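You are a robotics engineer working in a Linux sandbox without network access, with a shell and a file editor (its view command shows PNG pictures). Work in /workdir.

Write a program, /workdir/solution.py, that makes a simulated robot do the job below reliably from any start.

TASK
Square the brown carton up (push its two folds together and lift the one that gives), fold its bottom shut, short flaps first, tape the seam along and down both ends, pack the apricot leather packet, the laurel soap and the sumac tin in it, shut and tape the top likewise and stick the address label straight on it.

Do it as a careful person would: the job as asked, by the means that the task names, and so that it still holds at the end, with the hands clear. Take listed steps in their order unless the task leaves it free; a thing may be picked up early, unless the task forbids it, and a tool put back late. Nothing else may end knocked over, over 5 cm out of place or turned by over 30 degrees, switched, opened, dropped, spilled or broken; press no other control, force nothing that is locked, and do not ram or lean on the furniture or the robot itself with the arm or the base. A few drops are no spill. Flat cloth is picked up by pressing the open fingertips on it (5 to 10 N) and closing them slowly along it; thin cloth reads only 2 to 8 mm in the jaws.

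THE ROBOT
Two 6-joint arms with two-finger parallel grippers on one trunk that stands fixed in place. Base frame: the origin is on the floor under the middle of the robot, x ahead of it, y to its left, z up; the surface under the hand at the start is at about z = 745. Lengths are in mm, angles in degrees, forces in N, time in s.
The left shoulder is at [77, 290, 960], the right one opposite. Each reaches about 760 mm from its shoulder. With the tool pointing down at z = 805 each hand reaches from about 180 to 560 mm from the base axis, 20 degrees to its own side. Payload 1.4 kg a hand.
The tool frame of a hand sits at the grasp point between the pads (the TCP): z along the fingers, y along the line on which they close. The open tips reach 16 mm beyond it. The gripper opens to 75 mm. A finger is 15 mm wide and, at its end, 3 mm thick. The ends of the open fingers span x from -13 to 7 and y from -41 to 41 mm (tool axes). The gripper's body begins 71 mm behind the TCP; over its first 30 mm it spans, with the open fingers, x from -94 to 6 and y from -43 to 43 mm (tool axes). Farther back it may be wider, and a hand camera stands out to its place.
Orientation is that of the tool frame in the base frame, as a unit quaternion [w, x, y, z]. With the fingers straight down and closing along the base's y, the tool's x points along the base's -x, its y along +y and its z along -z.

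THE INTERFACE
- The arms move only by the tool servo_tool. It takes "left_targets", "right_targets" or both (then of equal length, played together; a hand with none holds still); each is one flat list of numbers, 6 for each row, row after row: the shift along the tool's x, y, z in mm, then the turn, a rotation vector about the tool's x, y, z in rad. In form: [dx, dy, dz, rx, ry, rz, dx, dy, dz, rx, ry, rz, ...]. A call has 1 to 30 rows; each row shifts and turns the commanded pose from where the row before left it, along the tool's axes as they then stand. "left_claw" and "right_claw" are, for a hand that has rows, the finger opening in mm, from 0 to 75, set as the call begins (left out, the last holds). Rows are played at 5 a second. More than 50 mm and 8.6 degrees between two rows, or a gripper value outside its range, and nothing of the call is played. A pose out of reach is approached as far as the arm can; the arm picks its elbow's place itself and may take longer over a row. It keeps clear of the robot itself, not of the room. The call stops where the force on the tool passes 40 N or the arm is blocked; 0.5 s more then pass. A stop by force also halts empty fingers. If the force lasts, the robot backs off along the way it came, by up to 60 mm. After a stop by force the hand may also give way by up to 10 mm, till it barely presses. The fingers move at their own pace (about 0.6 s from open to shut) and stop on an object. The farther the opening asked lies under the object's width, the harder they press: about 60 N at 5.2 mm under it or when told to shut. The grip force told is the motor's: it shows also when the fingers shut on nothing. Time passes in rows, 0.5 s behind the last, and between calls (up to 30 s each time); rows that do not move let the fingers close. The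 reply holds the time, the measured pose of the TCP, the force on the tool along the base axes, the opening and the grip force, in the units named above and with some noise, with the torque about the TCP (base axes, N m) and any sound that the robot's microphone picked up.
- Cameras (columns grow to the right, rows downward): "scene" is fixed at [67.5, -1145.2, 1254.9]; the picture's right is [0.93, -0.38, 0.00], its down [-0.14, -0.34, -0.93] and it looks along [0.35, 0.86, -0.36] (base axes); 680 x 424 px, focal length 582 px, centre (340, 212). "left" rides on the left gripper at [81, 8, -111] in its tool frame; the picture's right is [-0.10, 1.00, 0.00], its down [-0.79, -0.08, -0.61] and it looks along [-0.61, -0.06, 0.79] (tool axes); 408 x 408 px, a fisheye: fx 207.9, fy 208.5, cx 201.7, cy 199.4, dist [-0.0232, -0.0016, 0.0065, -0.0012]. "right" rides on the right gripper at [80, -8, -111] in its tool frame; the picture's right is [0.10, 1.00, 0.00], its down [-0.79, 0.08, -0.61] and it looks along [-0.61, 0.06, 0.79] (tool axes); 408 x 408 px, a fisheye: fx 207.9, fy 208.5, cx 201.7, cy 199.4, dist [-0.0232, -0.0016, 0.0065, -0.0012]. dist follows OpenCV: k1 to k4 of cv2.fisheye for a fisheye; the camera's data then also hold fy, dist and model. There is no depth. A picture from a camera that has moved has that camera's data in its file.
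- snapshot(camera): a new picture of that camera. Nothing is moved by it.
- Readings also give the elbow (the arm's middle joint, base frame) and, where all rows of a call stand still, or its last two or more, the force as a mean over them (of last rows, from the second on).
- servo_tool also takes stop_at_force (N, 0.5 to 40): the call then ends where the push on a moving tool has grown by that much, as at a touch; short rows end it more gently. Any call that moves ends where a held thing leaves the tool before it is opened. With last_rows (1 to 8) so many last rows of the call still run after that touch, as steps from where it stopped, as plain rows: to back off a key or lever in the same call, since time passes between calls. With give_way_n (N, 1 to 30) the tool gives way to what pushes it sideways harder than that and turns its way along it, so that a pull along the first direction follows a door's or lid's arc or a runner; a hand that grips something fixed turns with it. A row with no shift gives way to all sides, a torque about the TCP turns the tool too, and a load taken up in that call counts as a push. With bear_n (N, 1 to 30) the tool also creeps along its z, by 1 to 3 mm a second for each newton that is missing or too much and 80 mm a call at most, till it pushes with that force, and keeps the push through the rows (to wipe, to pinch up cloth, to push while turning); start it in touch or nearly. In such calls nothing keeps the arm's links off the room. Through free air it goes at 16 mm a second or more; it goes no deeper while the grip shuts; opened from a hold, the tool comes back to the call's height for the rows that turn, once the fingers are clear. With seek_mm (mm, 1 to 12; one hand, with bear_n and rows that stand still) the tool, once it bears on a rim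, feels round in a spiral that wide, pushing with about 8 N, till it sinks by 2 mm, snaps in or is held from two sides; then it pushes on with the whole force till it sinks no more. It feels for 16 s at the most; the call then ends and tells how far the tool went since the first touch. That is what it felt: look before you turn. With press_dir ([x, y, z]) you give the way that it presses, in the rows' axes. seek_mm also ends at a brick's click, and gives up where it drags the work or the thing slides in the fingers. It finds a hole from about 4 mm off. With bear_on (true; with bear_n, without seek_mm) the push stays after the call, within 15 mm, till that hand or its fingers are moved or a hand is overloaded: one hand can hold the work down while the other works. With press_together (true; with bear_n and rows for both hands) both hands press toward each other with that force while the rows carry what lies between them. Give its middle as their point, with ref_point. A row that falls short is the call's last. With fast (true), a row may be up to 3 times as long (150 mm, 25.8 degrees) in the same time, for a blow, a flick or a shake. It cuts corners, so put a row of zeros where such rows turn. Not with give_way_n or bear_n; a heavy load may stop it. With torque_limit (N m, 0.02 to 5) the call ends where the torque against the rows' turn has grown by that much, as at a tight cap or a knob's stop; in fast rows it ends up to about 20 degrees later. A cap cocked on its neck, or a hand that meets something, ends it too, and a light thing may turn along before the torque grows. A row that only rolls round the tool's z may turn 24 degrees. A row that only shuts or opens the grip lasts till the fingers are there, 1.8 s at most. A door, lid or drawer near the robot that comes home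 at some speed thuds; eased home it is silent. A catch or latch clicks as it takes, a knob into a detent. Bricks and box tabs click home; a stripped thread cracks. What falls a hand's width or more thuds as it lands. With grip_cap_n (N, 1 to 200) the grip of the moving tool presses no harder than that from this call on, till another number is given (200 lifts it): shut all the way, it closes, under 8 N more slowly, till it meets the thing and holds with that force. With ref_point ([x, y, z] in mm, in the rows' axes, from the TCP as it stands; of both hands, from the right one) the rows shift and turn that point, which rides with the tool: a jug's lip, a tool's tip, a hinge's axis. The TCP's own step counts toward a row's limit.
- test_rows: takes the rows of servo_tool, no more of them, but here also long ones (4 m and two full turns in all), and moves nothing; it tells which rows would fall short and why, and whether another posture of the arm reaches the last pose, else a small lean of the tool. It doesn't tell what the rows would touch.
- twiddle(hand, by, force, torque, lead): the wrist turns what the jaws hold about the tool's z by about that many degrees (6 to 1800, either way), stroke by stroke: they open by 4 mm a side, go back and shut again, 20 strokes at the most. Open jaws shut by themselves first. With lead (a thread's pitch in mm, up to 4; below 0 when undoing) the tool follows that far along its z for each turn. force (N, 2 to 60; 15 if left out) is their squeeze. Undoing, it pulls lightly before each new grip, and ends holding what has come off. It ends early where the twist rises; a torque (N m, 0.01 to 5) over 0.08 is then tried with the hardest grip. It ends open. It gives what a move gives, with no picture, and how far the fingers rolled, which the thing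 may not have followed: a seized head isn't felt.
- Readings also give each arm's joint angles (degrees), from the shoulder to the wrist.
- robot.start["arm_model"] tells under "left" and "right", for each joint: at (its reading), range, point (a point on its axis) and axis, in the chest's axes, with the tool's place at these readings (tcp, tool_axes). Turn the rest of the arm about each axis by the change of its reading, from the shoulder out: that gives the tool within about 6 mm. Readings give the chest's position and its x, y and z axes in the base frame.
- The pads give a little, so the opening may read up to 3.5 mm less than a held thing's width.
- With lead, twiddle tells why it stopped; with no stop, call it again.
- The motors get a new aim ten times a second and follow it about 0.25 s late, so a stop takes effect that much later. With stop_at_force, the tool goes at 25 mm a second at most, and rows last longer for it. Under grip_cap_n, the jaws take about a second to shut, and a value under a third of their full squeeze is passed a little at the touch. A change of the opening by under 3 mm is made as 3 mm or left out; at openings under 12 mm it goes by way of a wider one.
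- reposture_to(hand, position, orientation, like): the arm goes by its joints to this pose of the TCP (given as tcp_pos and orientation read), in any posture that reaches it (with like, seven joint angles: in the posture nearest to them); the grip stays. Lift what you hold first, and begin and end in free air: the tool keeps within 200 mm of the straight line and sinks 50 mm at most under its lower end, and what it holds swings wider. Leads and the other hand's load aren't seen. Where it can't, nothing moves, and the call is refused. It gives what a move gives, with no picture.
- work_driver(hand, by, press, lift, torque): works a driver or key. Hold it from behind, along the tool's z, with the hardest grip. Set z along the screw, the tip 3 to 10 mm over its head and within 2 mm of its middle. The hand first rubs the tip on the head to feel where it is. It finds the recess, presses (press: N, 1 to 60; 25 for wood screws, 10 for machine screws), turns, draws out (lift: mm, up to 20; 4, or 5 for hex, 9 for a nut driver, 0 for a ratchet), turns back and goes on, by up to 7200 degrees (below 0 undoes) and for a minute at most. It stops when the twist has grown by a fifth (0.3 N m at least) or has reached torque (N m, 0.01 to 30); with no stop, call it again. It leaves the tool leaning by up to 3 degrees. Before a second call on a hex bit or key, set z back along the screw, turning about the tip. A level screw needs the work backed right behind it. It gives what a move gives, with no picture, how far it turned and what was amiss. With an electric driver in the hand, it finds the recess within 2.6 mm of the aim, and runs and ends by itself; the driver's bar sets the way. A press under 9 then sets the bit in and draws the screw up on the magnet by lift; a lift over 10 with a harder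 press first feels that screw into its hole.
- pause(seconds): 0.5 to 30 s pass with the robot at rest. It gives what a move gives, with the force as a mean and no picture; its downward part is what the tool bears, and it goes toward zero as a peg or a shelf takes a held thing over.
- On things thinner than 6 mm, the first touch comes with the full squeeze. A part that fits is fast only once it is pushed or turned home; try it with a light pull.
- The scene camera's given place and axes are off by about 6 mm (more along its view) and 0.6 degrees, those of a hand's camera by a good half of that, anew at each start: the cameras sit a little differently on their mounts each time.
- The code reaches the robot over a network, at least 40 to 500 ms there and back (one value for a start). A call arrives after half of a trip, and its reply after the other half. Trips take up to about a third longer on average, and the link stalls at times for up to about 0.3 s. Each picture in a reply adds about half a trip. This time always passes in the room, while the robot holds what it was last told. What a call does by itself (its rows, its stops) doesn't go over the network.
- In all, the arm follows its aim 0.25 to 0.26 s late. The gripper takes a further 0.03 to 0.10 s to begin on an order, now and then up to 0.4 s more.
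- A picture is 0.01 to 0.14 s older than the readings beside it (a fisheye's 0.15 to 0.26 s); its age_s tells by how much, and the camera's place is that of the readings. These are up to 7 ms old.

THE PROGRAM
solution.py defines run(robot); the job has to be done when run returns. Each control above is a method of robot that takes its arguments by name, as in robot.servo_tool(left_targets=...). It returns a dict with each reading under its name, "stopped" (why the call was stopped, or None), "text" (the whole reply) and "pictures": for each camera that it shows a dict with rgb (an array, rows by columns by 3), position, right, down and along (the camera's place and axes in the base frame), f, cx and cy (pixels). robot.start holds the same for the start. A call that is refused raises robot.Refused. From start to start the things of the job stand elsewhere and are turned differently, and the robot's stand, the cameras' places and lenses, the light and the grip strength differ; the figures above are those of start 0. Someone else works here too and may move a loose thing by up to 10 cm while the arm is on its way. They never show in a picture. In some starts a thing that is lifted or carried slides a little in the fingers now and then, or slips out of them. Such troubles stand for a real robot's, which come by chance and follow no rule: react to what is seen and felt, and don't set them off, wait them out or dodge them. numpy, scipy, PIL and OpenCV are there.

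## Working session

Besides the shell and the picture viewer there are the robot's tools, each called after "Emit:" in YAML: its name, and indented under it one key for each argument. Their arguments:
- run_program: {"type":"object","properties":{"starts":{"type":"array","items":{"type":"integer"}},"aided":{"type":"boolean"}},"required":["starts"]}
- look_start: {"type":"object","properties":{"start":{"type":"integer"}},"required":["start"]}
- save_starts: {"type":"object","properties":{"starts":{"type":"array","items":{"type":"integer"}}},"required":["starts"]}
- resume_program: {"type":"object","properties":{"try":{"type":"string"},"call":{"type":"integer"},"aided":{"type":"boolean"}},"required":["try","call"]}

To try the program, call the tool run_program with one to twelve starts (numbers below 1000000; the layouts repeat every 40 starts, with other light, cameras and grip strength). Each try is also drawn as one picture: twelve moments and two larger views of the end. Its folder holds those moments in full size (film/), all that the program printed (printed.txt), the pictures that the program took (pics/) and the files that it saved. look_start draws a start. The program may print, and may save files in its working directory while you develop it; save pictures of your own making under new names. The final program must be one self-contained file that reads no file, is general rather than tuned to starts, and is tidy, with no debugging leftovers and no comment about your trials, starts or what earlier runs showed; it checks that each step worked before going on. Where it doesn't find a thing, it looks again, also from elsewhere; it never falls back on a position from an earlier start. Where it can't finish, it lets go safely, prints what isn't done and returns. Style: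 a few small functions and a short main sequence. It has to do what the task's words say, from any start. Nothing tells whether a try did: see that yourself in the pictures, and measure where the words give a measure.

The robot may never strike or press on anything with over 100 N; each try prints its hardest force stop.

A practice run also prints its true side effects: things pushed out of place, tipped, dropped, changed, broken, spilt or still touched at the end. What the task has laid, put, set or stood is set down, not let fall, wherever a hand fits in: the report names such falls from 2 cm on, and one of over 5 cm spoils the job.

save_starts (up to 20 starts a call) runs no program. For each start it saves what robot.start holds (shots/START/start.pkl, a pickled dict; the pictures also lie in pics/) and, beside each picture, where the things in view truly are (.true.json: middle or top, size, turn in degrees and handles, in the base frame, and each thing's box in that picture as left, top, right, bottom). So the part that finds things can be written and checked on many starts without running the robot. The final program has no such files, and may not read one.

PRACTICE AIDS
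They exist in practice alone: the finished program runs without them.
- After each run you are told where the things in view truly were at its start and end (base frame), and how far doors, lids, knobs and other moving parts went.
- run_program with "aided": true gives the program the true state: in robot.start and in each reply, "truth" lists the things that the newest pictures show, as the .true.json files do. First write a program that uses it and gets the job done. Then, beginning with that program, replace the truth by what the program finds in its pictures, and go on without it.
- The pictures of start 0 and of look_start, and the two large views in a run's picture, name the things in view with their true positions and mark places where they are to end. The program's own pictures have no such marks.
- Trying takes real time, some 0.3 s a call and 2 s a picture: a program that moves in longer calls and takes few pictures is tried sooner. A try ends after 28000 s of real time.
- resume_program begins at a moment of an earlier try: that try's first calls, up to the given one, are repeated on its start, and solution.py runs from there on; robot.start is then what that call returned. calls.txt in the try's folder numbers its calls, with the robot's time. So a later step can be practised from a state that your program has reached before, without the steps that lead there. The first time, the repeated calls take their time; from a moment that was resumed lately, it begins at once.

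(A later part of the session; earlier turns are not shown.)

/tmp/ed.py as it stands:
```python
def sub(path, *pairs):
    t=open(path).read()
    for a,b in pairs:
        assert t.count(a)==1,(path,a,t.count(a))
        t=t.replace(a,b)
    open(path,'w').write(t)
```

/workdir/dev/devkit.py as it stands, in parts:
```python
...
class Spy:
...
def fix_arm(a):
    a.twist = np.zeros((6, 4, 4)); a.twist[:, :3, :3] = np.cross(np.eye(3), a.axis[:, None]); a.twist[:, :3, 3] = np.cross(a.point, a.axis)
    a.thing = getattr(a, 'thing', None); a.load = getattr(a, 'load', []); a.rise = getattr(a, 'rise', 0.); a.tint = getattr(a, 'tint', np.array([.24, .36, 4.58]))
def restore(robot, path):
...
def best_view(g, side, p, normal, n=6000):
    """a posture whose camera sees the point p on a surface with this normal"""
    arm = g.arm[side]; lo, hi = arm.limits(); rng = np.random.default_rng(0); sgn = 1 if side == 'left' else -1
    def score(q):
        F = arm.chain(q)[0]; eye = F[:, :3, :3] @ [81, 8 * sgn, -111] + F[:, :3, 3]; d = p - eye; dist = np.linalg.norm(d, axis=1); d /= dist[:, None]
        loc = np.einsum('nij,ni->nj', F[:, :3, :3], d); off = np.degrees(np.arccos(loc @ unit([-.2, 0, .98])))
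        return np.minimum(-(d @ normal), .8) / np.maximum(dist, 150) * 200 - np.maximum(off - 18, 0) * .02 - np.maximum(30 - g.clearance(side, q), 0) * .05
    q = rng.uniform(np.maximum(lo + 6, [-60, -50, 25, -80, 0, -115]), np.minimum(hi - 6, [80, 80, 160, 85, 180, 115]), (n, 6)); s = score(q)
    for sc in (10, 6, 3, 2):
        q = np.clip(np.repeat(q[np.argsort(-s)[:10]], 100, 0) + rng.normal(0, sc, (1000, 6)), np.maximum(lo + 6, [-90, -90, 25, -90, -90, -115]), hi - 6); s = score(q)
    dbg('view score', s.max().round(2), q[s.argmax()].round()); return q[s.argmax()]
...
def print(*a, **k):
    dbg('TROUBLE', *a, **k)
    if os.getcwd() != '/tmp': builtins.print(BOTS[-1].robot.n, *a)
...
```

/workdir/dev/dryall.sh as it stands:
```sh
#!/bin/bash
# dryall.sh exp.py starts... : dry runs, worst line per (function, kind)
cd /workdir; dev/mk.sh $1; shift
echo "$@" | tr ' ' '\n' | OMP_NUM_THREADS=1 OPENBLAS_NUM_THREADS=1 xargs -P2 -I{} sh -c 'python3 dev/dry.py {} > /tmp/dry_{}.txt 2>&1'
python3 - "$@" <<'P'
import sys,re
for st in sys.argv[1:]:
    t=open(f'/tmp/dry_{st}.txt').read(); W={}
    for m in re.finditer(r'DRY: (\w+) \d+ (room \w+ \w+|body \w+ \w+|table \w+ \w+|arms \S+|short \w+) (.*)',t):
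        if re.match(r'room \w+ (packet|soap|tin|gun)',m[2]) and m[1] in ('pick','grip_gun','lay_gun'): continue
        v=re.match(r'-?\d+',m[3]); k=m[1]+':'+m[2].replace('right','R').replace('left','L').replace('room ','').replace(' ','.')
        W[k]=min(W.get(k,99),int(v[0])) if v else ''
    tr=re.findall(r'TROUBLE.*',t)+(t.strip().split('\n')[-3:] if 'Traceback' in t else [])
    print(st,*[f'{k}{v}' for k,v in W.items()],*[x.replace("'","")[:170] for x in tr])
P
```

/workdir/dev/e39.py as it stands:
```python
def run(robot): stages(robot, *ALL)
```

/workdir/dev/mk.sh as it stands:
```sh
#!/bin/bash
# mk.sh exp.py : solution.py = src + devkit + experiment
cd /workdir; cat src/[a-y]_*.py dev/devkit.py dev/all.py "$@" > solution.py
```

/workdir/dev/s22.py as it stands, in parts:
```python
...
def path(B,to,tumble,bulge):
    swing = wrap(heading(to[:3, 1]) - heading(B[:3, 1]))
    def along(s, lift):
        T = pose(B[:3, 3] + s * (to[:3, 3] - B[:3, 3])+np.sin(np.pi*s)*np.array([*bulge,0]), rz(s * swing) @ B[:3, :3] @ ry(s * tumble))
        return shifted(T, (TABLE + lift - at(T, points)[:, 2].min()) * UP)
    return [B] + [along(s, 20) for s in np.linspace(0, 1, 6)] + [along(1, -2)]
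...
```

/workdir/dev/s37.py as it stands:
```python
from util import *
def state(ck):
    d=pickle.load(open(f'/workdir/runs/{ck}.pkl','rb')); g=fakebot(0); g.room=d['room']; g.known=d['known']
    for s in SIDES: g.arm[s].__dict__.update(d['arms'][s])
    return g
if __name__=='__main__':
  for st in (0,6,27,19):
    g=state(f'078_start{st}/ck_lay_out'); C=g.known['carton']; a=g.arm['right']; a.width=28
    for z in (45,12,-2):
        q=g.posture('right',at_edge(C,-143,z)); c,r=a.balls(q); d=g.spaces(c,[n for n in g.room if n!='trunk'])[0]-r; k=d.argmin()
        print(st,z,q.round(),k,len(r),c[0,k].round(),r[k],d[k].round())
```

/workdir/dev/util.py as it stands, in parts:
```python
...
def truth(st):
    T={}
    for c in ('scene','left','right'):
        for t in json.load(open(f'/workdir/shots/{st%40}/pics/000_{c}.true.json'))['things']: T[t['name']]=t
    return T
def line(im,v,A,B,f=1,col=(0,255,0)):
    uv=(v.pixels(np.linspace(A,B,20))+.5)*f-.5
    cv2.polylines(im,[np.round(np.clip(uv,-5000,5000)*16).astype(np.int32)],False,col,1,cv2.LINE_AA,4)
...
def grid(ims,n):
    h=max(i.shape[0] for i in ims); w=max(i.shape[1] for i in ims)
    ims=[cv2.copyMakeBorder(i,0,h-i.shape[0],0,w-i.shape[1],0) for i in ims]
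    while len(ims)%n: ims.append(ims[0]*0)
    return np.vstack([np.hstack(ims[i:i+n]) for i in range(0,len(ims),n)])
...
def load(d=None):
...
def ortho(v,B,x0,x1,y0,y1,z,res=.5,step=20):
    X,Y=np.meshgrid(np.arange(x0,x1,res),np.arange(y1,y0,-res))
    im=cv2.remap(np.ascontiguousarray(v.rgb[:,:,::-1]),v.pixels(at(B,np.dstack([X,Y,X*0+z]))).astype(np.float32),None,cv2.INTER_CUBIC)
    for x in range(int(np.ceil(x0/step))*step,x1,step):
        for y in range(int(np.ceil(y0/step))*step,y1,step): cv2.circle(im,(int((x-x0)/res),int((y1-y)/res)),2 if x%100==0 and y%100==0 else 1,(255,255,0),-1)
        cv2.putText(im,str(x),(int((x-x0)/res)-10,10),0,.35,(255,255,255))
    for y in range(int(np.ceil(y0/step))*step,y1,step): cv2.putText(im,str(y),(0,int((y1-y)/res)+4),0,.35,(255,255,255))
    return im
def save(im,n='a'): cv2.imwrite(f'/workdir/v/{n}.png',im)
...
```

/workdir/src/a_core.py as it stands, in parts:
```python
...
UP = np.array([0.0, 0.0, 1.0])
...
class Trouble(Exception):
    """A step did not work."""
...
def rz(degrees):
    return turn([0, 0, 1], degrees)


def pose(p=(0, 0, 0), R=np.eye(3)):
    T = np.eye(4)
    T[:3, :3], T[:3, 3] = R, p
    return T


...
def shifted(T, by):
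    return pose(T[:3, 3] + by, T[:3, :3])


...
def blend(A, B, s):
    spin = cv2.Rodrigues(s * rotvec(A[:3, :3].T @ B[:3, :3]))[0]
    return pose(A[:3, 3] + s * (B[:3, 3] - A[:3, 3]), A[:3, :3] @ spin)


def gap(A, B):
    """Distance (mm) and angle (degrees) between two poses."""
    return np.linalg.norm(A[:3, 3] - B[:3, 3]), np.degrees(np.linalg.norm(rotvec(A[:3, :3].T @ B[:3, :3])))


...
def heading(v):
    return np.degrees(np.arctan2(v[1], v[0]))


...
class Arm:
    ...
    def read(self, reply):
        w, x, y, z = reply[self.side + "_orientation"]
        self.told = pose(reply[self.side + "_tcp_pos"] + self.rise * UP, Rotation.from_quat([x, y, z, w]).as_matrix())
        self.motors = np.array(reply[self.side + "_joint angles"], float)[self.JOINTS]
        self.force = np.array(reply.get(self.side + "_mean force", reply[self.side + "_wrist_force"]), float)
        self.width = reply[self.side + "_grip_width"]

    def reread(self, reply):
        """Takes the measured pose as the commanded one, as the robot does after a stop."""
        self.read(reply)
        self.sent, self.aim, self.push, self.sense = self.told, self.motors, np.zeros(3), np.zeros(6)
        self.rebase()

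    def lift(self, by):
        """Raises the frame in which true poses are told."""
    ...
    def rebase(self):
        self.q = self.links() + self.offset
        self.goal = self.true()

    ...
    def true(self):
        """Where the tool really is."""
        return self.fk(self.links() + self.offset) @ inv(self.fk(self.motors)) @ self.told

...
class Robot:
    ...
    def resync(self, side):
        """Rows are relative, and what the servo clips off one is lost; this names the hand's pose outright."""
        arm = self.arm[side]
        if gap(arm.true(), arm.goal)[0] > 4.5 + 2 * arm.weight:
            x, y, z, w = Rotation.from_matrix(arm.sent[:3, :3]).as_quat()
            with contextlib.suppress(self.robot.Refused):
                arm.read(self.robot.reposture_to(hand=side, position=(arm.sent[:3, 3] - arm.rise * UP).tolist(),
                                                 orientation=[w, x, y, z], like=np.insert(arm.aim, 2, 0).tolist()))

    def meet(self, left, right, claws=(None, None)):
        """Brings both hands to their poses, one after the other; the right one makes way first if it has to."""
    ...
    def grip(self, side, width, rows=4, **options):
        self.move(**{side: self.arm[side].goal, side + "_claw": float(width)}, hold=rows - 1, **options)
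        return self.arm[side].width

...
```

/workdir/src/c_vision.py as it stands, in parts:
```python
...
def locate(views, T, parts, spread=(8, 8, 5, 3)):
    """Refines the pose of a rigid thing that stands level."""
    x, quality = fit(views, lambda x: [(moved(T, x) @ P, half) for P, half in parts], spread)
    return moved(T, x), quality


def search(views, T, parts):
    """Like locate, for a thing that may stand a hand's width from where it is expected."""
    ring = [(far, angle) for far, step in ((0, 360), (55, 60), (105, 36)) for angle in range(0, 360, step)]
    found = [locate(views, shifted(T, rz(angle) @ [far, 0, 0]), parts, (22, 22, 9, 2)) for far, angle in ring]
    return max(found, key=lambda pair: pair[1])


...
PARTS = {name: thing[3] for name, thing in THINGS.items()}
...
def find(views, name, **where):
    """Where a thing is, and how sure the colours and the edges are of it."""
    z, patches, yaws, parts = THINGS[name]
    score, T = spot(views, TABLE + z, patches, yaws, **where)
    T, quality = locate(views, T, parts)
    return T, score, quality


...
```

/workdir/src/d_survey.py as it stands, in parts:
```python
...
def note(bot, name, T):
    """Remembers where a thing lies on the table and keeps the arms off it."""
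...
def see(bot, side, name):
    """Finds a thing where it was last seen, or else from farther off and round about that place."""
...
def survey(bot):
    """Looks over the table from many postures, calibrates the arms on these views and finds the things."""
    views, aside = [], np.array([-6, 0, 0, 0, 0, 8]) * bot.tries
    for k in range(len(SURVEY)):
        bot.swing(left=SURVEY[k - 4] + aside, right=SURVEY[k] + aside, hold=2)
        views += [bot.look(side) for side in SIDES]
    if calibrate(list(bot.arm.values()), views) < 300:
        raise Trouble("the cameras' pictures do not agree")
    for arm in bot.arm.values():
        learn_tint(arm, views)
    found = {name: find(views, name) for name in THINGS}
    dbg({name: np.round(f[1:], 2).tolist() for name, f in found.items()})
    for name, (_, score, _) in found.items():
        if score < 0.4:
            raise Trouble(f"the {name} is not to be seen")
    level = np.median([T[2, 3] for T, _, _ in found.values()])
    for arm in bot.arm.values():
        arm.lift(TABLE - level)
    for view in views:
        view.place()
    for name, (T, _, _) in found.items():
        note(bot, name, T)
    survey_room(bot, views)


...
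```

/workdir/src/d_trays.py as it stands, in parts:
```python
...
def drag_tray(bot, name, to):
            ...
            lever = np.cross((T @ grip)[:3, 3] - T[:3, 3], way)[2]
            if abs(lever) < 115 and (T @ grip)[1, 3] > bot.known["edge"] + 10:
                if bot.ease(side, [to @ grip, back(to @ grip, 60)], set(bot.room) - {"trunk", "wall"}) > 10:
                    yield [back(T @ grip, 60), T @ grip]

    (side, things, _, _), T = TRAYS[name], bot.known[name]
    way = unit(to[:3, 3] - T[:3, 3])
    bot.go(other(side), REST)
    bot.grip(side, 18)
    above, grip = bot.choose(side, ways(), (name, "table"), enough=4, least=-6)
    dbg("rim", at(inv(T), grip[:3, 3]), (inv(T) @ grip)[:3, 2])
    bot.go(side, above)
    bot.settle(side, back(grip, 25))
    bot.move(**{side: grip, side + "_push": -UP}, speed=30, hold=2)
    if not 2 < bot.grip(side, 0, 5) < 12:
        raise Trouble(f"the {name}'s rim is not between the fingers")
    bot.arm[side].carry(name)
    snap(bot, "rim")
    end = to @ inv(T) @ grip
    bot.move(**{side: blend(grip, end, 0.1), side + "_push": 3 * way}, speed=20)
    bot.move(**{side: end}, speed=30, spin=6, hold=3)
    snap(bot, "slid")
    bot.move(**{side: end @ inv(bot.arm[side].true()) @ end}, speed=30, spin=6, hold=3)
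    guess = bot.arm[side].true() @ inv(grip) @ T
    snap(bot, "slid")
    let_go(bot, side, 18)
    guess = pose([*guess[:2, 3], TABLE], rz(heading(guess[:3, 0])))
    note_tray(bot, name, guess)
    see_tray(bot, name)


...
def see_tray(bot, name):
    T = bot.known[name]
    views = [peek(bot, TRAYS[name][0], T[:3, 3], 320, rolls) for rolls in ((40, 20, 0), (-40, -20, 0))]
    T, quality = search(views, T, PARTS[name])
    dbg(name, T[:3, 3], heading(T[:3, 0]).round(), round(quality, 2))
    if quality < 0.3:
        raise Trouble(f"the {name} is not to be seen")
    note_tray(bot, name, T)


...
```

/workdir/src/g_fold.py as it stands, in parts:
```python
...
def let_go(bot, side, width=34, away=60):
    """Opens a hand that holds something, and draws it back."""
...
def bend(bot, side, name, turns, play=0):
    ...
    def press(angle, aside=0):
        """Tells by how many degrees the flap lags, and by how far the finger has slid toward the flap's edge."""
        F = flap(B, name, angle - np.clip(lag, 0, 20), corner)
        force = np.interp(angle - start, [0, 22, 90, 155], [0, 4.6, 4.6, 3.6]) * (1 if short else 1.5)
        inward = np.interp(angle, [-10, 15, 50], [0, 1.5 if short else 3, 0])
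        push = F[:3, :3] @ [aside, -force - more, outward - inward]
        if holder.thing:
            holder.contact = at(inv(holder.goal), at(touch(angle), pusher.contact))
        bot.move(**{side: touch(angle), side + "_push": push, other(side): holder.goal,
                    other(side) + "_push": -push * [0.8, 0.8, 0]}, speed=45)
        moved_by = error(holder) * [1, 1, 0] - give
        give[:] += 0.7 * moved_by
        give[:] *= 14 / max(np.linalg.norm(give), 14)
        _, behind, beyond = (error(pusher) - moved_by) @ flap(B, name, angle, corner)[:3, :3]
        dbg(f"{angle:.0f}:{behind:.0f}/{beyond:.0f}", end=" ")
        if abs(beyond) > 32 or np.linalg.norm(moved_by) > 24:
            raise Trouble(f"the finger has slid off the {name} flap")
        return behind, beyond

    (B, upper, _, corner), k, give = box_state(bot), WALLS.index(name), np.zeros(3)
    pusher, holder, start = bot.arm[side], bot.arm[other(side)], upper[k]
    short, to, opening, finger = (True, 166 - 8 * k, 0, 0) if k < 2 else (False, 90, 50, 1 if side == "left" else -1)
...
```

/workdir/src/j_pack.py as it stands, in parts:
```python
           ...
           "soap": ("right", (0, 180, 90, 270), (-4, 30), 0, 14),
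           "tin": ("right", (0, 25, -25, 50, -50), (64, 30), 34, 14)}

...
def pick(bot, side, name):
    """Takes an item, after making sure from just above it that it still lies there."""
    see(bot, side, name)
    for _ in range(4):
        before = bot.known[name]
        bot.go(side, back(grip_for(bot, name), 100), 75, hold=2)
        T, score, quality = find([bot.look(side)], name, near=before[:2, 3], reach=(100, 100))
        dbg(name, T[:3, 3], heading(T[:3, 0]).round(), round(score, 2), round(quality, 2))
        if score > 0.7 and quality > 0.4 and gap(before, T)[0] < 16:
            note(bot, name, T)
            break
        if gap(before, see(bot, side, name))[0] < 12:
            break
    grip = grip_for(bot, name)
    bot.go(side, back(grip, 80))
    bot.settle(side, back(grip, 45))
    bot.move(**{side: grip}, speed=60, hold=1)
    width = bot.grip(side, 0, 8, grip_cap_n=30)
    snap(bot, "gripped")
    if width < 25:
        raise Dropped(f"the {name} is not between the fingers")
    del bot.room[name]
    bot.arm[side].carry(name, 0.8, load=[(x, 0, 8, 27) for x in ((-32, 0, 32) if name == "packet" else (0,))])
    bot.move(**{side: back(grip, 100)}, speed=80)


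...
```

```bash
cd /workdir; cat > /tmp/e1.py <<'E'
import sys; sys.path.insert(0,'/tmp')
from ed import sub
sub('src/c_vision.py',
("""    T, quality = locate(views, T, parts)
    return T, score, quality
""","""    turns = (0, 180) if name == "label" else (0,)
    T, quality = max((locate(views, T @ pose(R=rz(about)), parts) for about in turns), key=lambda pair: pair[1])
    return T, score, quality
"""),
('''def search(views, T, parts):
    """Like locate, for a thing that may stand a hand's width from where it is expected."""
    ring = [(far, angle) for far, step in ((0, 360), (55, 60), (105, 36)) for angle in range(0, 360, step)]
    found = [locate(views, shifted(T, rz(angle) @ [far, 0, 0]), parts, (22, 22, 9, 2)) for far, angle in ring]
    return max(found, key=lambda pair: pair[1])
''','''def search(views, T, parts, more=()):
    """Like locate, for a thing that may stand a hand's width from where it is expected, or near some more poses."""
    ring = [shifted(T, rz(angle) @ [far, 0, 0]) for far, step in ((0, 360), (55, 60), (105, 36))
            for angle in range(0, 360, step)]
    return max((locate(views, T, parts, (22, 22, 9, 2)) for T in [*ring, *more]), key=lambda pair: pair[1])
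'''))
sub('src/d_survey.py',
("""    for name, (_, score, _) in found.items():
        if score < 0.4:
""","""    for name, (_, score, quality) in found.items():
        if score < 0.4 or quality < 0.38 - 0.04 * bot.tries:
"""))
sub('src/d_trays.py',
("""    T, quality = search(views, T, PARTS[name])
""","""    T, quality = search(views, T, PARTS[name], [blend(*bot.known["moves"][name], s) for s in np.linspace(0, 1, 9)])
"""),
("    bot.grip(side, 18)\n","    bot.grip(side, 22 + 2 * bot.tries)\n"),
("    let_go(bot, side, 18)\n","    let_go(bot, side, 20)\n"))
sub('src/a_core.py',
("""        self.sent, self.aim, self.push, self.sense = self.told, self.motors, np.zeros(3), np.zeros(6)
        self.rebase()
""","""        self.sent, self.aim, self.push, self.sense = self.told, self.motors, np.zeros(3), np.zeros(6)
        self.unsure = True
        self.rebase()
"""),
('''        """Rows are relative, and what the servo clips off one is lost; this names the hand's pose outright."""
        arm = self.arm[side]
        if gap(arm.true(), arm.goal)[0] > 4.5 + 2 * arm.weight:
''','''        """Rows are relative, so a stop or a clipped row leaves an offset; this names the hand's pose outright."""
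        arm = self.arm[side]
        if arm.unsure or gap(arm.true(), arm.goal)[0] > 4.5 + 2 * arm.weight:
'''),
("""like=np.insert(arm.aim, 2, 0).tolist()))
""","""like=np.insert(arm.aim, 2, 0).tolist()))
                arm.unsure = False
"""))
sub('src/j_pack.py',
("(64, 30), 34, 14)","(59, 30), 36, 14)"),
("""        if score > 0.7 and quality > 0.4 and gap(before, T)[0] < 16:
            note(bot, name, T)
            break
        if gap(before, see(bot, side, name))[0] < 12:
            break
""","""        if score > 0.6 and quality > 0.4 and gap(before, T)[0] < 13 or gap(before, see(bot, side, name))[0] < 12:
            break
"""))
sub('src/g_fold.py',
("""            raise Trouble(f"the finger has slid off the {name} flap")
""","""            raise Trouble(f"the finger has slid off the {name} flap")
        if behind < -35 and angle < 90:
            upper[k] = start - 28
            raise Trouble(f"the finger has missed the {name} flap")
"""))
sub('dev/devkit.py',
("(n, 6)); s = score(q)","(n, 6)); s = np.concatenate([score(p) for p in np.array_split(q, 60)])"),
("hi - 6); s = score(q)","hi - 6); s = np.concatenate([score(p) for p in np.array_split(q, 10)])"),
("a.thing = getattr(a, 'thing', None);","a.unsure = getattr(a, 'unsure', False); a.thing = getattr(a, 'thing', None);"))
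E
python3 /tmp/e1.py; grep -E "^-?[0-9]+:-?[0-9]+/" runs/087_start22/dev.txt | cut -c1-260; python3 - <<'P'
import re,glob
for d in sorted(glob.glob('/workdir/runs/08[567]_*')):
    try: t=open(d+'/dev.txt').read()
    except: continue
    v=[(int(b),int(a)) for a,b in re.findall(r'(-?\d+):(-?\d+)/-?\d+',t)]
    if v: print(d[-12:],sorted(v)[:3],end=' | ')
P
```

```text
9:-2/-5 24:-15/-10 39:-1/-8 54:5/-8 67:-12/7 82:-9/5 97:-8/4 112:-4/1 127:-1/-0 142:-1/-1 157:-1/-1 166:-1/3 166:-1/2 174 free l [462. -77. 875.] e[-1. -4. -2.] a0 P[ 0.3  0.1 -0.2] w2 r [427. -84. 973.] e[ 1. -2. -3.] a0 P[-0.4  0.1  1.4] w0
14:5/-9 27:2/-4 42:2/-7 57:-2/-8 72:-1/-9 87:-3/-8 102:-5/-4 117:-3/1 132:-0/5 147:-4/4 158:-3/5 158:-2/5 201 free l [309. -89. 881.] e[ 2. -4. -0.] a0 P[0.2 1.4 1.4] w3 r [333. -83. 980.] e[0. 0. 0.] a0 P[ 0.3  0.3 -1.2] w0
11:4/-5 25:4/-5 39:0/-6 54:-2/-7 69:-6/-9 84:-4/-10 90:1/-10 90:1/-10 234 free l [382. -95. 938.] e[-1.  3. -2.] a1 P[0.1 0.  0.5] w3 r [ 375. -108. 1023.] e[-0. -0. -3.] a0 P[-0.8 -1.   1.5] w50
-16:-11/4 -1:-20/7 14:-10/2 29:-3/-2 44:2/-7 59:0/-8 74:-4/-10 89:-0/-12 90:1/-11 90:0/-11 257 free l [ 368.  -51. 1029.] e[-1.  0.  3.] a0 P[ 0.2 -0.1 -0.1] w50 r [ 401. -160.  923.] e[-1. -1. -0.] a1 P[-0.3 -0.3  1.4] w70
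11:-26/-16 26:-51/-10 41:-49/3 56:-41/10 71:-28/9 86:-17/-5 101:-13/-8 116:-6/-8 131:-8/-5 146:-8/-3 161:-8/-2 166:-8/-2 166:-6/2 530 free l [507. -63. 804.] e[-1. -5.  2.] a1 P[ 0.7 -0.  -0.5] w2 r [473. -72. 899.] e[ 0.  1. -1.] a0 P[ 0.  0. -0.] w0
19:-7/-3 34:-7/-1 49:-4/-3 64:-3/-5 79:-4/-6 94:-4/-6 109:-6/-4 124:1/5 139:-1/4 154:-5/4 158:-1/3 158:-2/3 558 free l [340. -82. 802.] e[-0.  2. -4.] a0 P[-0.   0.1  0.4] w3 r [367. -77. 904.] e[ 1. -1. -1.] a0 P[-0.   0.4 -0.9] w0
11:4/-6 25:4/-6 39:2/-6 54:2/-8 69:-2/-9 84:-4/-11 90:1/-12 90:1/-11 591 free l [422. -86. 864.] e[-3.  1. -1.] a1 P[0.1 0.3 0.5] w3 r [419. -99. 952.] e[ 0. -0.  1.] a0 P[ 0.2  0.6 -0.5] w50
11:3/-6 26:2/-6 41:2/-7 56:0/-9 71:-3/-10 86:-2/-12 90:1/-12 90:1/-12 612 free l [398. -41. 949.] e[ 0.  2. -2.] a0 P[-0.5  0.3  0.7] w50 r [ 446. -145.  848.] e[0. 1. 0.] a0 P[-0.3 -0.3  0.7] w70
/085_start41 [(-17, 3), (-17, 25), (-16, 25)] | /085_start50 [(-17, 1), (-16, 27), (-14, 25)] | /085_start51 [(-16, 0), (-16, 26), (-13, 25)] | /085_start53 [(-18, 2), (-16, 26), (-15, 26)] | /085_start73 [(-18, 0), (-16, 24), (-16, 27)] | /085_start75 [(-18, 2), (-13, 25), (-10, 17)] | /085_start78 [(-19, 1), (-16, 25), (-16, 27)] | /085_start79 [(-22, -2), (-18, 24), (-16, 24)] | 086_start106 [(-18, 1), (-17, 25), (-13, -14)] | 086_start115 [(-23, -1), (-18, 23), (-15, 21)] | 086_start117 [(-21, -2), (-18, 24), (-15, 25)] | /086_start15 [(-20, 0), (-17, 24), (-14, 26)] | /086_start20 [(-18, 3), (-16, 26), (-15, 25)] | /086_start40 [(-18, 2), (-18, 27), (-17, 25)] | /086_start48 [(-19, 23), (-18, 1), (-15, 23)] | /086_start52 [(-17, 2), (-16, 28), (-14, 28)] | /086_start89 [(-20, 0), (-15, 25), (-14, 27)] | /086_start90 [(-21, 0), (-16, 27), (-14, 25)] | /086_start91 [(-19, 0), (-18, 26), (-17, 25)] | 087_start129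 [(-18, 0), (-16, 25), (-15, 26)] | 087_start131 [(-20, 1), (-17, 26), (-14, 26)] | 087_start141 [(-18, 0), (-18, 24), (-14, 24)] | 087_start146 [(-19, 2), (-16, 24), (-16, 25)] | 087_start155 [(-17, 0), (-15, 26), (-14, 71)] | 087_start157 [(-16, 1), (-15, 25), (-14, 26)] | /087_start17 [(-21, 0), (-15, 25), (-14, 26)] | /087_start22 [(-51, 26), (-49, 41), (-41, 56)] | /087_start24 [(-18, 23), (-16, 1), (-13, 25)] | /087_start80 [(-21, 0), (-17, 25), (-14, -15)] | /087_start88 [(-16, 24), (-15, 2), (-15, 24)] | /087_start92 [(-20, 0), (-16, 28), (-14, -15)] | 
```

```bash
cd /workdir; cat src/h_tape.py
```

```text
# ---------------------------------------------------------------- taping

ROLLER = np.array([103, -59, 34.0])
GUN_BALLS = [(0, 0, 34, 56), (103, -59, 22, 13), (103, -59, 46, 13), (70, -35, 12, 22), (70, -35, 45, 20),
             *[(x, -27.5, 32, 20) for x in (-90, -120, -150, -172)]]
HOLD = 22
GUN_GRIP = tip([-72, -27.5, 12], ry(-40) @ DOWN)
CROSSWISE = (-80, -90, -70, -100)  # half way round, as far as the wrist can turn the gun in one go
TOP_GRIPS = [tip([x, -27.5, 12], ry(lean) @ rz(about) @ DOWN) for x, lean, about in (
    (-78, 0, 180), (-78, -10, 180), (-78, 10, 180), (-78, -30, 0), (-86, -20, 0), (-72, -40, 0), (-96, -10, 0))]


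def hold_gun(bot, held):
    """Notes how the gun lies in the right hand."""
    bot.known["held"] = held
    balls = [(*at(held, ball[:3]), ball[3]) for ball in GUN_BALLS]
    bot.arm["right"].carry("gun", 4.0, at(held, [-10, -10, 30]), at(held, ROLLER), balls)


def rolling(bot, x, z, angle):
    """The right hand's pose with the gun's roller at this place over the seam and its nose down by the angle."""
    return bot.known["box"] @ pose([x, 0, z], ry(angle) @ rx(90)) @ pose(-ROLLER) @ inv(bot.known["held"])


def handle_rim(view):
    """The outline of the gun's red handle, whose end fills the middle of the right camera's picture."""
    red = cv2.morphologyEx(np.uint8(shades(view)[..., 0] > 0.4), cv2.MORPH_OPEN, np.ones((5, 5)))
    rims = [rim for rim in cv2.findContours(red, cv2.RETR_EXTERNAL, cv2.CHAIN_APPROX_NONE)[0] if len(rim) > 250]
    if not rims or view.opening < 15:
        raise Trouble("the tape gun is not in the hand")
    return max(rims, key=cv2.contourArea)


def check_gun(bot):
    """Measures how far the gun has turned (degrees) and slid (mm) in the fingers; returns the picture too."""
    def slid(x):
        return pose(R=ry(x[0] - 1)) @ held @ pose([x[1] - 1, 0, 0])

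    def misfit(x):
        return [cv2.pointPolygonTest(rim, uv, True) for uv in view.pixels(at(view.hand @ slid(x), points)).tolist()]

    view, (held, points), x = bot.look("right"), bot.known["gripped"], np.ones(2)
    rim = handle_rim(view)
    view.covered = [cv2.convexHull(rim)]
    for scale in (20, 2):
        x = least_squares(misfit, x, loss="cauchy", f_scale=scale, diff_step=0.05).x
    dbg("slid", x - 1)
    hold_gun(bot, slid(x))
    return np.abs(x - 1), view


def grip_gun(bot, grip):
    bot.go("right", shifted(grip, 60 * UP), 50)
    bot.settle("right", shifted(grip, 35 * UP))
    bot.move(right=grip, speed=50, hold=2)
    if not 17 < bot.grip("right", 0, 7) < 27:
        raise Trouble("the tape gun's handle is not between the fingers")


def lay_gun(bot, G):
    """Lowers the gun to this place and lets go of it."""
    down = G @ inv(bot.known["held"])
    bot.move(right=shifted(down, 15 * UP), speed=50, hold=2)
    bot.move(right=shifted(down, 2 * UP), speed=20, hold=1)
    bot.arm["right"].carry()
    note(bot, "gun", G)
    bot.move(right=down, hold=3)
    bot.grip("right", 50)
    bot.move(right=shifted(down, 70 * UP), speed=80)


def gun_ease(bot, G):
    """How well the hand can take the gun up for work while the carton stands at either of its places."""
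    bot.room["places"] = [part for B in PLACES.values() for part in panels(B, [90, 90, 50, 50], [0] * 4)]
    ease = bot.ease("right", [shifted(G @ GUN_GRIP, z * UP) for z in (70, 0)], ("gun", "gun tray", "table", "left"))
    del bot.room["places"]
    return ease


def gun_room(bot, G):
    """How far the gun at G keeps from the other things."""
    balls = np.array(GUN_BALLS)
    return (bot.spaces(at(G, balls[:, :3]), ("gun", "gun tray", "table", "trunk")) - balls[:, 3]).min()


def gun_places(bot, angles):
    """Places on the tray where the gun can lie at one of the angles; those with more room come first."""
    def room(T):
        inside = half - np.abs(at(inv(tray) @ T, body[:, :3])[:, :2]) - body[:, 3:]
        return min(inside.min(), gun_room(bot, T), T[1, 3] - bot.known["edge"] - 10)

    tray, half, body = bot.known["gun tray"], np.divide(TRAYS["gun tray"][3], 2), np.array(GUN_BALLS[:5])
    for angle in angles:
        places = [pose(at(tray, [x, y, 0]), rz(angle)) for x in range(-110, 111, 10) for y in range(-70, 71, 10)]
        yield from (T for T in sorted(places, key=room)[:-9:-1] if room(T) > 7)


def shift_gun(bot, places):
    """Takes the lying gun from above, and lays it down at the first of the places that the hand gets it to."""
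    def ways():
        for to in places:
            swing = [shifted(blend(G, to, s), 55 * UP) for s in np.linspace(0, 1, 7)]
            if min(gun_room(bot, T) for T in swing) > 5:
                yield from ([T @ grip for T in (swing[0], G, *swing, to)] for grip in TOP_GRIPS)

    G = bot.known["gun"]
    _, grip, *swing, end = bot.choose("right", ways(), ("gun", "gun tray", "table"), enough=15)
    dbg('grip', (inv(G) @ grip)[:3, 3], (inv(G) @ grip)[0, :3], bot.ease('right', [grip, *swing, end], ('gun', 'gun tray', 'table')))
    grip_gun(bot, grip)
    hold_gun(bot, inv(grip) @ G)
    bot.known["rack"] = end @ inv(grip) @ G
    del bot.room["gun"]
    bot.move(right=swing, speed=60, spin=25)
    snap(bot, "turned")
    lay_gun(bot, bot.known["rack"])
    return see(bot, "right", "gun")


def rack_gun(bot):
    """Looks at the gun, and turns it on its tray if the hand could not take it up for work as it lies."""
    bot.go("left", REST)
    bot.grip("right", 50)
    G = see(bot, "right", "gun")
    if "held" not in bot.known:
        bot.known["gun home"] = bot.known["rack"] = G
    if abs(heading(G[:3, 0])) > 120:
        G = shift_gun(bot, gun_places(bot, CROSSWISE))
    if gun_ease(bot, G) < 0 or abs(heading(G[:3, 0])) > 60:
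        shift_gun(bot, (T for T in gun_places(bot, (0, 10, -10, 20, -20, 30)) if gun_ease(bot, T) > 20))


def lift_gun(bot):
    rack_gun(bot)
    G = bot.known["gun"]
    grip_gun(bot, G @ GUN_GRIP)
    view = bot.look("right")
    eye, held = inv(G) @ view.T, inv(view.hand) @ G
    rays = view.bearings(handle_rim(view)[::6, 0]) @ eye[:3, :3].T
    bot.known["gripped"] = held, rays * (-182 - eye[0, 3]) / rays[:, :1] + eye[:3, 3]
    hold_gun(bot, held)
    del bot.room["gun"]
    bot.move(right=shifted(G @ GUN_GRIP, 90 * UP), speed=60)
    bot.go("right", shifted(rolling(bot, 60, 50, 50), -170 * bot.known["box"][:3, 1]), hold=2)


def take_gun(bot):
    """Takes the gun by its handle and stands it up; takes it anew if it turns in the fingers."""
    for n in range(5):
        try:
            lift_gun(bot)
            if (check_gun(bot)[0] < [2 + n, 3.5 + n]).all():
                return
            put_gun(bot)
        except Dropped as trouble:
            print(trouble)
            note(bot, "gun", pose(at(bot.arm["right"].true(), bot.known["held"][:3, 3]), bot.known["gun"][:3, :3]))
    raise Trouble("the tape gun keeps slipping in the fingers")


def put_gun(bot):
    """Lays the gun back on its tray."""
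    if bot.arm["right"].thing == "gun":
        bot.go("right", shifted(bot.known["rack"] @ inv(bot.known["held"]), 70 * UP), hold=2)
        with contextlib.suppress(Trouble):
            check_gun(bot)
        lay_gun(bot, bot.known["rack"])


def return_gun(bot):
    """Sees to it that the gun lies as it was found."""
    if "held" not in bot.known:
        return
    home = bot.known["gun home"]
    bot.grip("right", 50)
    G = see(bot, "right", "gun")
    for _ in range(4):
        far, askew = gap(G, home)
        if far < 20 and askew < 12:
            return
        G = shift_gun(bot, gun_places(bot, CROSSWISE) if askew > 130 else [home])
    raise Trouble("the tape gun does not get back to its place")


def hold_down(bot, x, bearing, tilt, steps):
    """Presses on the top with the left hand's open fingertips, one on each long flap."""
    def on(z):
        return tip(at(B, [x, 0, z]), B[:3, :3] @ hand(bearing, tilt), x=4)

    B = bot.known["box"]
    bot.go("left", on(steps[0][0] + 25), 75)
    bot.arm["left"].carry(contact=(4, 0, 16))
    for z, force in steps:
        bot.move(left=on(z), left_push=-force * UP, speed=30, hold=1)
    note_box(bot, B, SHUT)


def lift_off(bot):
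    left = bot.arm["left"]
    bot.move(left=left.goal, left_push=0 * UP, hold=1)
    bot.move(left=[shifted(left.goal, bot.known["box"][:3, :3] @ by) for by in ([-10, 10, 14], [-20, 140, 35])], speed=80)
    left.carry()


def roll(bot, x, z, angle, along=0, up=0, tries=1):
    """Leads the roller to a place over the seam with this push, and tells where it got to."""
    B, left, right, off = bot.known["box"], bot.arm["left"], bot.arm["right"], np.zeros(3)
    brace = dict(left=left.goal, left_push=B[:3, :3] @ [-0.4 * along, 0, -HOLD]) if left.push.any() else {}
    for _ in range(tries):
        aim = shifted(rolling(bot, x, z, angle), B[:3, :3] @ [-off[0], bot.known["aside"], -off[2]])
        if not bot.move(right=aim, right_push=B[:3, :3] @ [along, 0, up], speed=30, spin=15, hold=2, **brace):
            raise Trouble("the tape gun is stuck")
        got = at(inv(B) @ right.true(), right.contact)
        bot.known["aside"] = np.clip(bot.known["aside"] - 0.7 * got[1], -25, 25)
        off = (got - [x, 0, z]) * [along == 0, 0, up == 0] * 0.8
        dbg(bot.robot.n, np.array([x, z, angle]), got, right.felt() @ B[:3, :3])
    return got


def lay_tape(bot, where, way):
    """Presses the roller along the way, and again harder unless the tape is heard to come off its roll."""
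    bot.heard = ""
    for harder in (1, 1.4):
        for x, z, angle, along, up in way:
            got = roll(bot, x, z, angle, harder * along, harder * up, 2 if up == 0 else 1)
            if np.abs(got - [x, 0, z]).max() > 22:
                raise Trouble(f"the roller has lost {where}")
        if "rip" in bot.heard:
            return
    raise Trouble(f"no tape is laid on {where}")


def see_seam(bot):
    """Measures the carton from the hand that holds the gun, so that the arm's errors drop out."""
    def model(x):
        return panels(moved(B, x), SHUT, bot.known["lower"], bot.known["corner"])

    B = bot.known["box"]
    x, quality = fit([check_gun(bot)[1]], model, (7, 7, 1.5, 5))
    if quality < 0.3:
        raise Trouble("the seam is not to be seen")
    note_box(bot, moved(B, x), SHUT)


def tape_far_end(bot):
    hold_down(bot, 3 * bot.tries - 65, -41, 38, ((100, 0), (86, 5), (74, 9), (63, 13), (60, HOLD)))
    bot.go("right", rolling(bot, 160, 10, 66), hold=3)
    see_seam(bot)
    roll(bot, 138, 4, 73, tries=2)
    end = roll(bot, 126, 4, 76, -2, tries=2)[0]
    lay_tape(bot, "the far end", [(end - 3, z, angle, -5.5, 0) for z, angle in ((4, 76), (26, 72), (46, 68))])
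    snap(bot, "far")
    roll(bot, end, 52, 65, -1)
    roll(bot, end + 2, 76, 64)
    return end - 11.5


def tape_seam(bot, edge):
    for x in np.arange(edge - 12, edge - 40, -9):
        roll(bot, x, 80, 65, tries=2)
        top = roll(bot, x, 71, 65, up=-2)[2]
        if top > 62:
            break
    lay_tape(bot, "the top", [(x, top, 65, -1, -7), (x - 28, top, 66, -1.5, -9)])
    lift_off(bot)
    check_gun(bot)
    lay_tape(bot, "the top", [(x, top, angle, -0.5, -7.5) for x, angle in ((40, 52), (-30, 48), (-101, 47))])
    return top - 11.5


def tape_near_end(bot, top):
    hold_down(bot, 35, -70, 45, ((63, 0), (60, HOLD)))
    roll(bot, -108, top + 12, 46, up=-2)
    for x in (-130, -140, -150):
        roll(bot, x, top + 10, 45)
        if roll(bot, x, top - 9, 44)[2] < top + 3:
            break
    end = roll(bot, -127, top - 9, 44, 1.5, tries=2)[0]
    lay_tape(bot, "the near end", [(end + 2, top - down, angle, 5.5, 0) for down, angle in ((9, 44), (28, 43), (46, 43))])
    return end


def cut_tape(bot, end, top):
    """Tips the blade onto the tape; if that does not part it, it parts as the gun is drawn away."""
    bot.heard = ""
    for out, angle in ((-2, 49), (0, 55), (4, 62), (8, 68)):
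        if "snap" not in bot.heard:
            roll(bot, end - out, top - 44, angle, 4)
    snap(bot, "cut")
    roll(bot, end - 18, top - 40, 55)
    roll(bot, end - 18, top + 50, 50)
    roll(bot, end - 8, top + 95, 44)
    lift_off(bot)


def tape(bot):
    """Rolls one strip up the far wall, along the seam and down the near wall, cuts it, and looks at it."""
    if not bot.known.get("rolled"):
        centre_box(bot)
        take_gun(bot)
        doubt(bot)
        bot.known["aside"] = 0
        top = tape_seam(bot, tape_far_end(bot))
        cut_tape(bot, tape_near_end(bot, top), top)
        bot.known["rolled"] = True
    put_gun(bot)
    views = see_box(bot, favour=0.035)
    bot.known["rolled"] = False
    seam = [plan_view([view], bot.known["box"] @ pose([0, 0, 59]), range(-100, 101, 5), (-6, 0, 6)) for view in views]
    covered = colours(np.array(seam))["orange"].max((0, 2))
    dbg("seam", covered.round(1), bot.known["upper"])
    if covered.mean() < 0.9 or bot.known["upper"][2:].min() < 80:
        raise Trouble("the tape does not hold the seam")
```

```bash
cd /workdir; time dev/dryall.sh dev/e39.py 21 39 35 22 9 33 1 37; cat dev/all.py; sed -n 1,200p dev/dry.py | head -90
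```

```text
21   File "solution", line 956, in drag_tray   File "solution", line 968, in see_tray TypeError: <lambda>() takes 3 positional arguments but 4 were given
39 drag_tray:L.label-7 let_go:L.label-8   File "solution", line 956, in drag_tray   File "solution", line 968, in see_tray TypeError: <lambda>() takes 3 positional arguments but 4 were given
35   File "solution", line 956, in drag_tray   File "solution", line 968, in see_tray TypeError: <lambda>() takes 3 positional arguments but 4 were given
22
9   File "solution", line 956, in drag_tray   File "solution", line 968, in see_tray TypeError: <lambda>() takes 3 positional arguments but 4 were given
33 drag_tray:R.soap-2 let_go:R.soap-2   File "solution", line 956, in drag_tray   File "solution", line 968, in see_tray TypeError: <lambda>() takes 3 positional arguments but 4 were given
1   File "solution", line 956, in drag_tray   File "solution", line 968, in see_tray TypeError: <lambda>() takes 3 positional arguments but 4 were given
37   File "solution", line 956, in drag_tray   File "solution", line 968, in see_tray TypeError: <lambda>() takes 3 positional arguments but 4 were given
ALL = [a for acts in (*STEPS.values(), *TIDYING.values()) for a in acts] + [inspect]
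"""Dry run: kinematic stand-in for the robot, to catch unreachable poses."""
import traceback,sys,pickle,json,numpy as np,os
from scipy.spatial.transform import Rotation as Rot
ns={}; exec(compile(open('/workdir/solution.py').read(),'solution','exec'),ns)
ns['calibrate']=lambda a,v:9999
ST=int(sys.argv[1])%40
_aim=ns['Arm'].aim_for
def _dry_aim(s,row):
    w,s.weight=s.weight,0; a=_aim(s,np.r_[row[:6],0,0,0,row[9:]]); s.weight=w; return a
ns['Arm'].aim_for=_dry_aim
def _truth():
    T={}
    for c in ('scene','left','right'):
        for t in json.load(open(f'/workdir/shots/{ST}/pics/000_{c}.true.json'))['things']: T[t['name']]=t
    P=lambda t,o=(0,0,0):ns['pose']([*t.get('centre',t.get('top'))[:2],745],ns['rz'](t['yaw']))@ns['pose'](o)
    return dict(carton=P(T['brown carton inside'],[0,50,0]),gun=P(T['red tape gun'],[23,7,0]) if 'red tape gun' in T else P(T['laurel soap'])@ns['pose']([0,0,0],ns['rz'](86))@ns['pose']([87,-120,0]),label=P(T['address label']),soap=P(T['laurel soap']),tin=P(T['sumac tin']),packet=P(T['apricot leather packet']))
TR=_truth(); BOT=[]
_init=ns['Robot'].__init__
def init(s,r): _init(s,r); BOT.append(s)
ns['Robot'].__init__=init
ns['find']=lambda views,name,**k:(BOT[-1].known.get(name,TR[name]),1.2,.6)
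ns['fit']=lambda views,model,spread:(np.zeros(len(spread)),.6)
ns['learn_tint']=lambda *a:None
STAND={0:(676,-86,0),1:(632,190,12),5:(688,-118,12),8:(648,-38,-6),9:(712,118,-6),11:(700,-14,12),14:(692,-62,-12),18:(672,-194,6),21:(684,118,0),33:(652,-54,6),35:(732,274,6),37:(704,162,-6)}.get(ST,(max(TR['carton'][0,3]+170,655),TR['carton'][1,3]-75,0))
ns['spot']=lambda *a,**k:(1,ns['pose']([*STAND[:2],745],ns['rz'](STAND[2])))
def sr(bot,views):
    for n,(_,th,mid,_) in ns['TRAYS'].items(): ns['note'](bot,n,bot.known[th[0]]@ns['pose'](mid))
    bot.known['edge']={1:-505,33:-520,9:-475,11:-475,35:-425,21:-376,37:-360}.get(ST,-610)
    bot.room["stand"] = [ns['block'](ns['spot']()[1] @ ns['pose']([0, 0, 0], ns['ry'](12)) @ ns['pose']([70, 0, 150]), 160, 440, 330)]
    bot.room['wall']=[ns['block'](ns['pose']([400,max(470,TR['label'][1,3]+120,TR['packet'][1,3]+60)+145,1000]),1600,200,1200),ns['block'](ns['pose']([{35:288,37:256,21:240,11:236,9:252}.get(ST,210)-400,bot.known['edge']-495,470]),800,800,800)]
ns['survey_room']=sr
ns['handle_rim']=lambda v:np.array([[[150,100]],[[250,100]],[[250,250]],[[150,250]]],np.int32).repeat(6,0)
ns['search']=lambda views,T,parts:(T,.6)
ns['lies_inside']=lambda *a:True
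ns['whiteness']=lambda *a:1
ns['plan_view']=lambda views,T,xs,ys:np.ones((len(xs),len(ys),3))
ns['check_gun']=lambda bot:(np.zeros(2),None)
ns['Robot'].heard=property(lambda s:'rip snap',lambda s,v:None)
class Fake:
    def __init__(s,st):
        s.start=pickle.load(open(f'/workdir/shots/{st%40}/start.pkl','rb')); s.r=dict(s.start); s.w=dict(left=75,right=75); s.n=0
        s.K={h:ns['Arm'](s.start,h) for h in ('left','right')}
        s.T={h:s.K[h].told for h in s.K}; s.q={h:s.K[h].zero.copy() for h in s.K}
    def balls(s,h):
        F,p,d=s.K[h].chain(s.q[h]); w=s.w[h]/2
        L=[('cam',(81,8 if h=='left' else -8,-111),23),('stalk',(35,0,-118),10),('cyl',(-44,0,-130),30),('cyl',(-44,0,-100),32),('j5',(-44,0,-166),33)]
        L+=[('body',(x,y,-72),24) for x in (-18,-45,-73) for y in (-21,21)]+[('fing',(-1,k*w,10),6) for k in (-1,1)]+[('fing',(-15,k*(w+4),-22),16) for k in (-1,1)]+[('fing',(-30,k*(w+8),-48),20) for k in (-1,1)]
        B=[(n,ns['at'](F,c),r) for n,c,r in L]+[('j5m',p[4]+d[4]*10,36),('j4',p[3],38)]
        B+=[('fore',c,34) for c in np.linspace(p[2],p[3],6)]+[('upper',c,42) for c in np.linspace(p[1],p[2],6)]
        return B
    def servo_tool(s,**a):
        r=dict(s.r,pictures={},text=''); s.n+=1; said=set()
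        def say(key,*t):
            fn=[fr.name for fr in traceback.extract_stack() if fr.filename=='solution' and fr.name not in ('send','play','move','go','meet','grip','settle','call','_spy_send','<genexpr>','swing')][-1]
            if key not in said: said.add(key); print('DRY:',fn,s.n,key,*t)
        for h in s.K: s.w[h]=a.get(h+'_claw',s.w[h]); r[h+"_grip_width"]=s.K[h].width=max(s.w[h],3)
        if a.get('grip_cap_n')==30 and sys._getframe(1) and any(fr.name=='pick' for fr in traceback.extract_stack()):
            for h in s.K:
                if h+'_claw' in a: s.w[h]=r[h+"_grip_width"]=s.K[h].width=48
        if a.get('right_claw')==0 and any(fr.name=='grip_gun' for fr in traceback.extract_stack()): s.w['right']=r["right_grip_width"]=s.K['right'].width=22
        rows={h:np.reshape(a[h+'_targets'],(-1,6)) for h in s.K if h+'_targets' in a}
        for i in range(len(next(iter(rows.values())))):
            for h in rows:
                row=rows[h][i]
                assert np.linalg.norm(row[:3])<50 and np.linalg.norm(row[3:])<np.radians(8.6),row
                s.T[h]=s.T[h]@ns['pose'](row[:3],Rot.from_rotvec(row[3:]).as_matrix())
                s.q[h],e=s.K[h].ik(s.T[h],s.q[h])
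                if e>6: say('short '+h,s.T[h][:3,3],s.q[h],round(e))
            B={h:s.balls(h) for h in s.K}
            for h in rows:
                for n,c,rad in B[h]:
                    if n not in ('upper','fore') and np.hypot(max(c[0]-165,0),max(c[2]-885,0))<rad: say('body '+h+' '+n,c.round(),s.T[h][:3,3].round())
                    if n!='fing' and c[2]-rad<735: say('table '+h+' '+n,c.round())
            for h in rows:
                cen,rr=s.K[h].balls(s.q[h])
                for name in BOT[-1].room:
                    if name in ('table','trunk','carton','packet','soap','tin','gun') and (name in ('table','trunk','carton') or s.w[h]>45) or name in getattr(BOT[-1],'skip',()): continue
                    d=(BOT[-1].spaces(cen,[n for n in BOT[-1].room if n!=name])-rr).min()
                    if d<(-8 if 'tray' in name else 0): say('room '+h+' '+name,round(d),s.T[h][:3,3].round())
            g=min((np.linalg.norm(c-c2)-r1-r2,n,n2) for n,c,r1 in B['left'] for n2,c2,r2 in B['right'])
            if g[0]<12: say('arms '+g[1]+'-'+g[2],round(g[0]),s.T['left'][:3,3].round(),s.T['right'][:3,3].round())
        for h in s.K:
            x,y,z,w=Rot.from_matrix(s.T[h][:3,:3]).as_quat()
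            r[h+'_tcp_pos']=s.T[h][:3,3].copy(); r[h+'_orientation']=[w,x,y,z]; r[h+'_joint angles']=np.insert(s.q[h],2,0)
        s.r=r; return r
    def snapshot(s,camera): s.n+=1; return dict(pictures={camera:s.start['pictures'][camera]},text='',stopped=None,truth=[])
    Refused=KeyError
    def reposture_to(s,**a): s.n+=1; return s.r
    def pause(s,seconds): s.n+=1; return s.r
ns['KNOWN'].update({k:dict(centre=[478,-118,756],now=0) for k in ('brown carton back wall','brown carton left wall')})
real	0m37.230s
user	0m46.430s
sys	0m1.303s
```

```bash
cd /workdir/dev; sed -i "s/ns\['search'\]=lambda views,T,parts:/ns['search']=lambda views,T,parts,more=():/" dry.py; cat > s42.py <<'E'
from s37 import *
for n,t in truth(21).items():
    if 'tray' in n or 'feeder' in n: print(t)
V,arms,log=load('087_start141')
L=[v for v in V if v.arm and v.arm.side=='left' and v.n>984]
print([v.n for v in L])
g=state('087_start141/ck_19_return_gun'); T=g.known['label tray']; print(T[:3,3],heading(T[:3,0]))
vs=L[:2]
for dz in (-8,-4,0,4):
    T2,q=locate(vs,shifted(T,dz*UP),PARTS['label tray'],(8,8,3,1)); print(dz,T2[:3,3],heading(T2[:3,0]).round(1),round(q,3))
ims=[]
for v in vs:
    ims.append(cv2.resize(ortho(v,T,-120,120,-170,170,12,res=.5),None,fx=1,fy=1))
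    for s in (-1,1):
        cv2.line(ims[-1],(int((s*90+120)/.5),0),(int((s*90+120)/.5),680),(0,255,0),1); cv2.line(ims[-1],(0,int((170+s*150)/.5)),(480,int((170+s*150)/.5)),(0,255,0),1)
save(grid(ims,2))
E
python3 s42.py
```

```text
{'name': 'tape gun tray', 'centre': [451.0, -203.0, 751.0], 'size': [250.0, 340.0, 12.0], 'yaw': 82.0, 'tilt': 0, 'foot_top_z': [745.0, 757.0], 'box': [66, 89, 196, 250]}
{'name': 'label feeder', 'centre': [515.0, 534.0, 787.0], 'size': [120.0, 118.0, 75.0], 'yaw': 102.0, 'tilt': 0, 'foot_top_z': [750.0, 825.0], 'box': [348, 221, 399, 271]}
[993, 995, 1014, 1016, 1027, 1029, 1046, 1048, 1059, 1061, 1078, 1080]
[441.3 546.  745. ] 106.1832595358337
-8 [440.8 545.9 737.5] 106.2 0.603
-4 [440.5 546.2 739. ] 106.3 0.596
0 [440.9 546.6 745.6] 106.3 0.603
4 [441.1 546.4 747.6] 106.2 0.587
```

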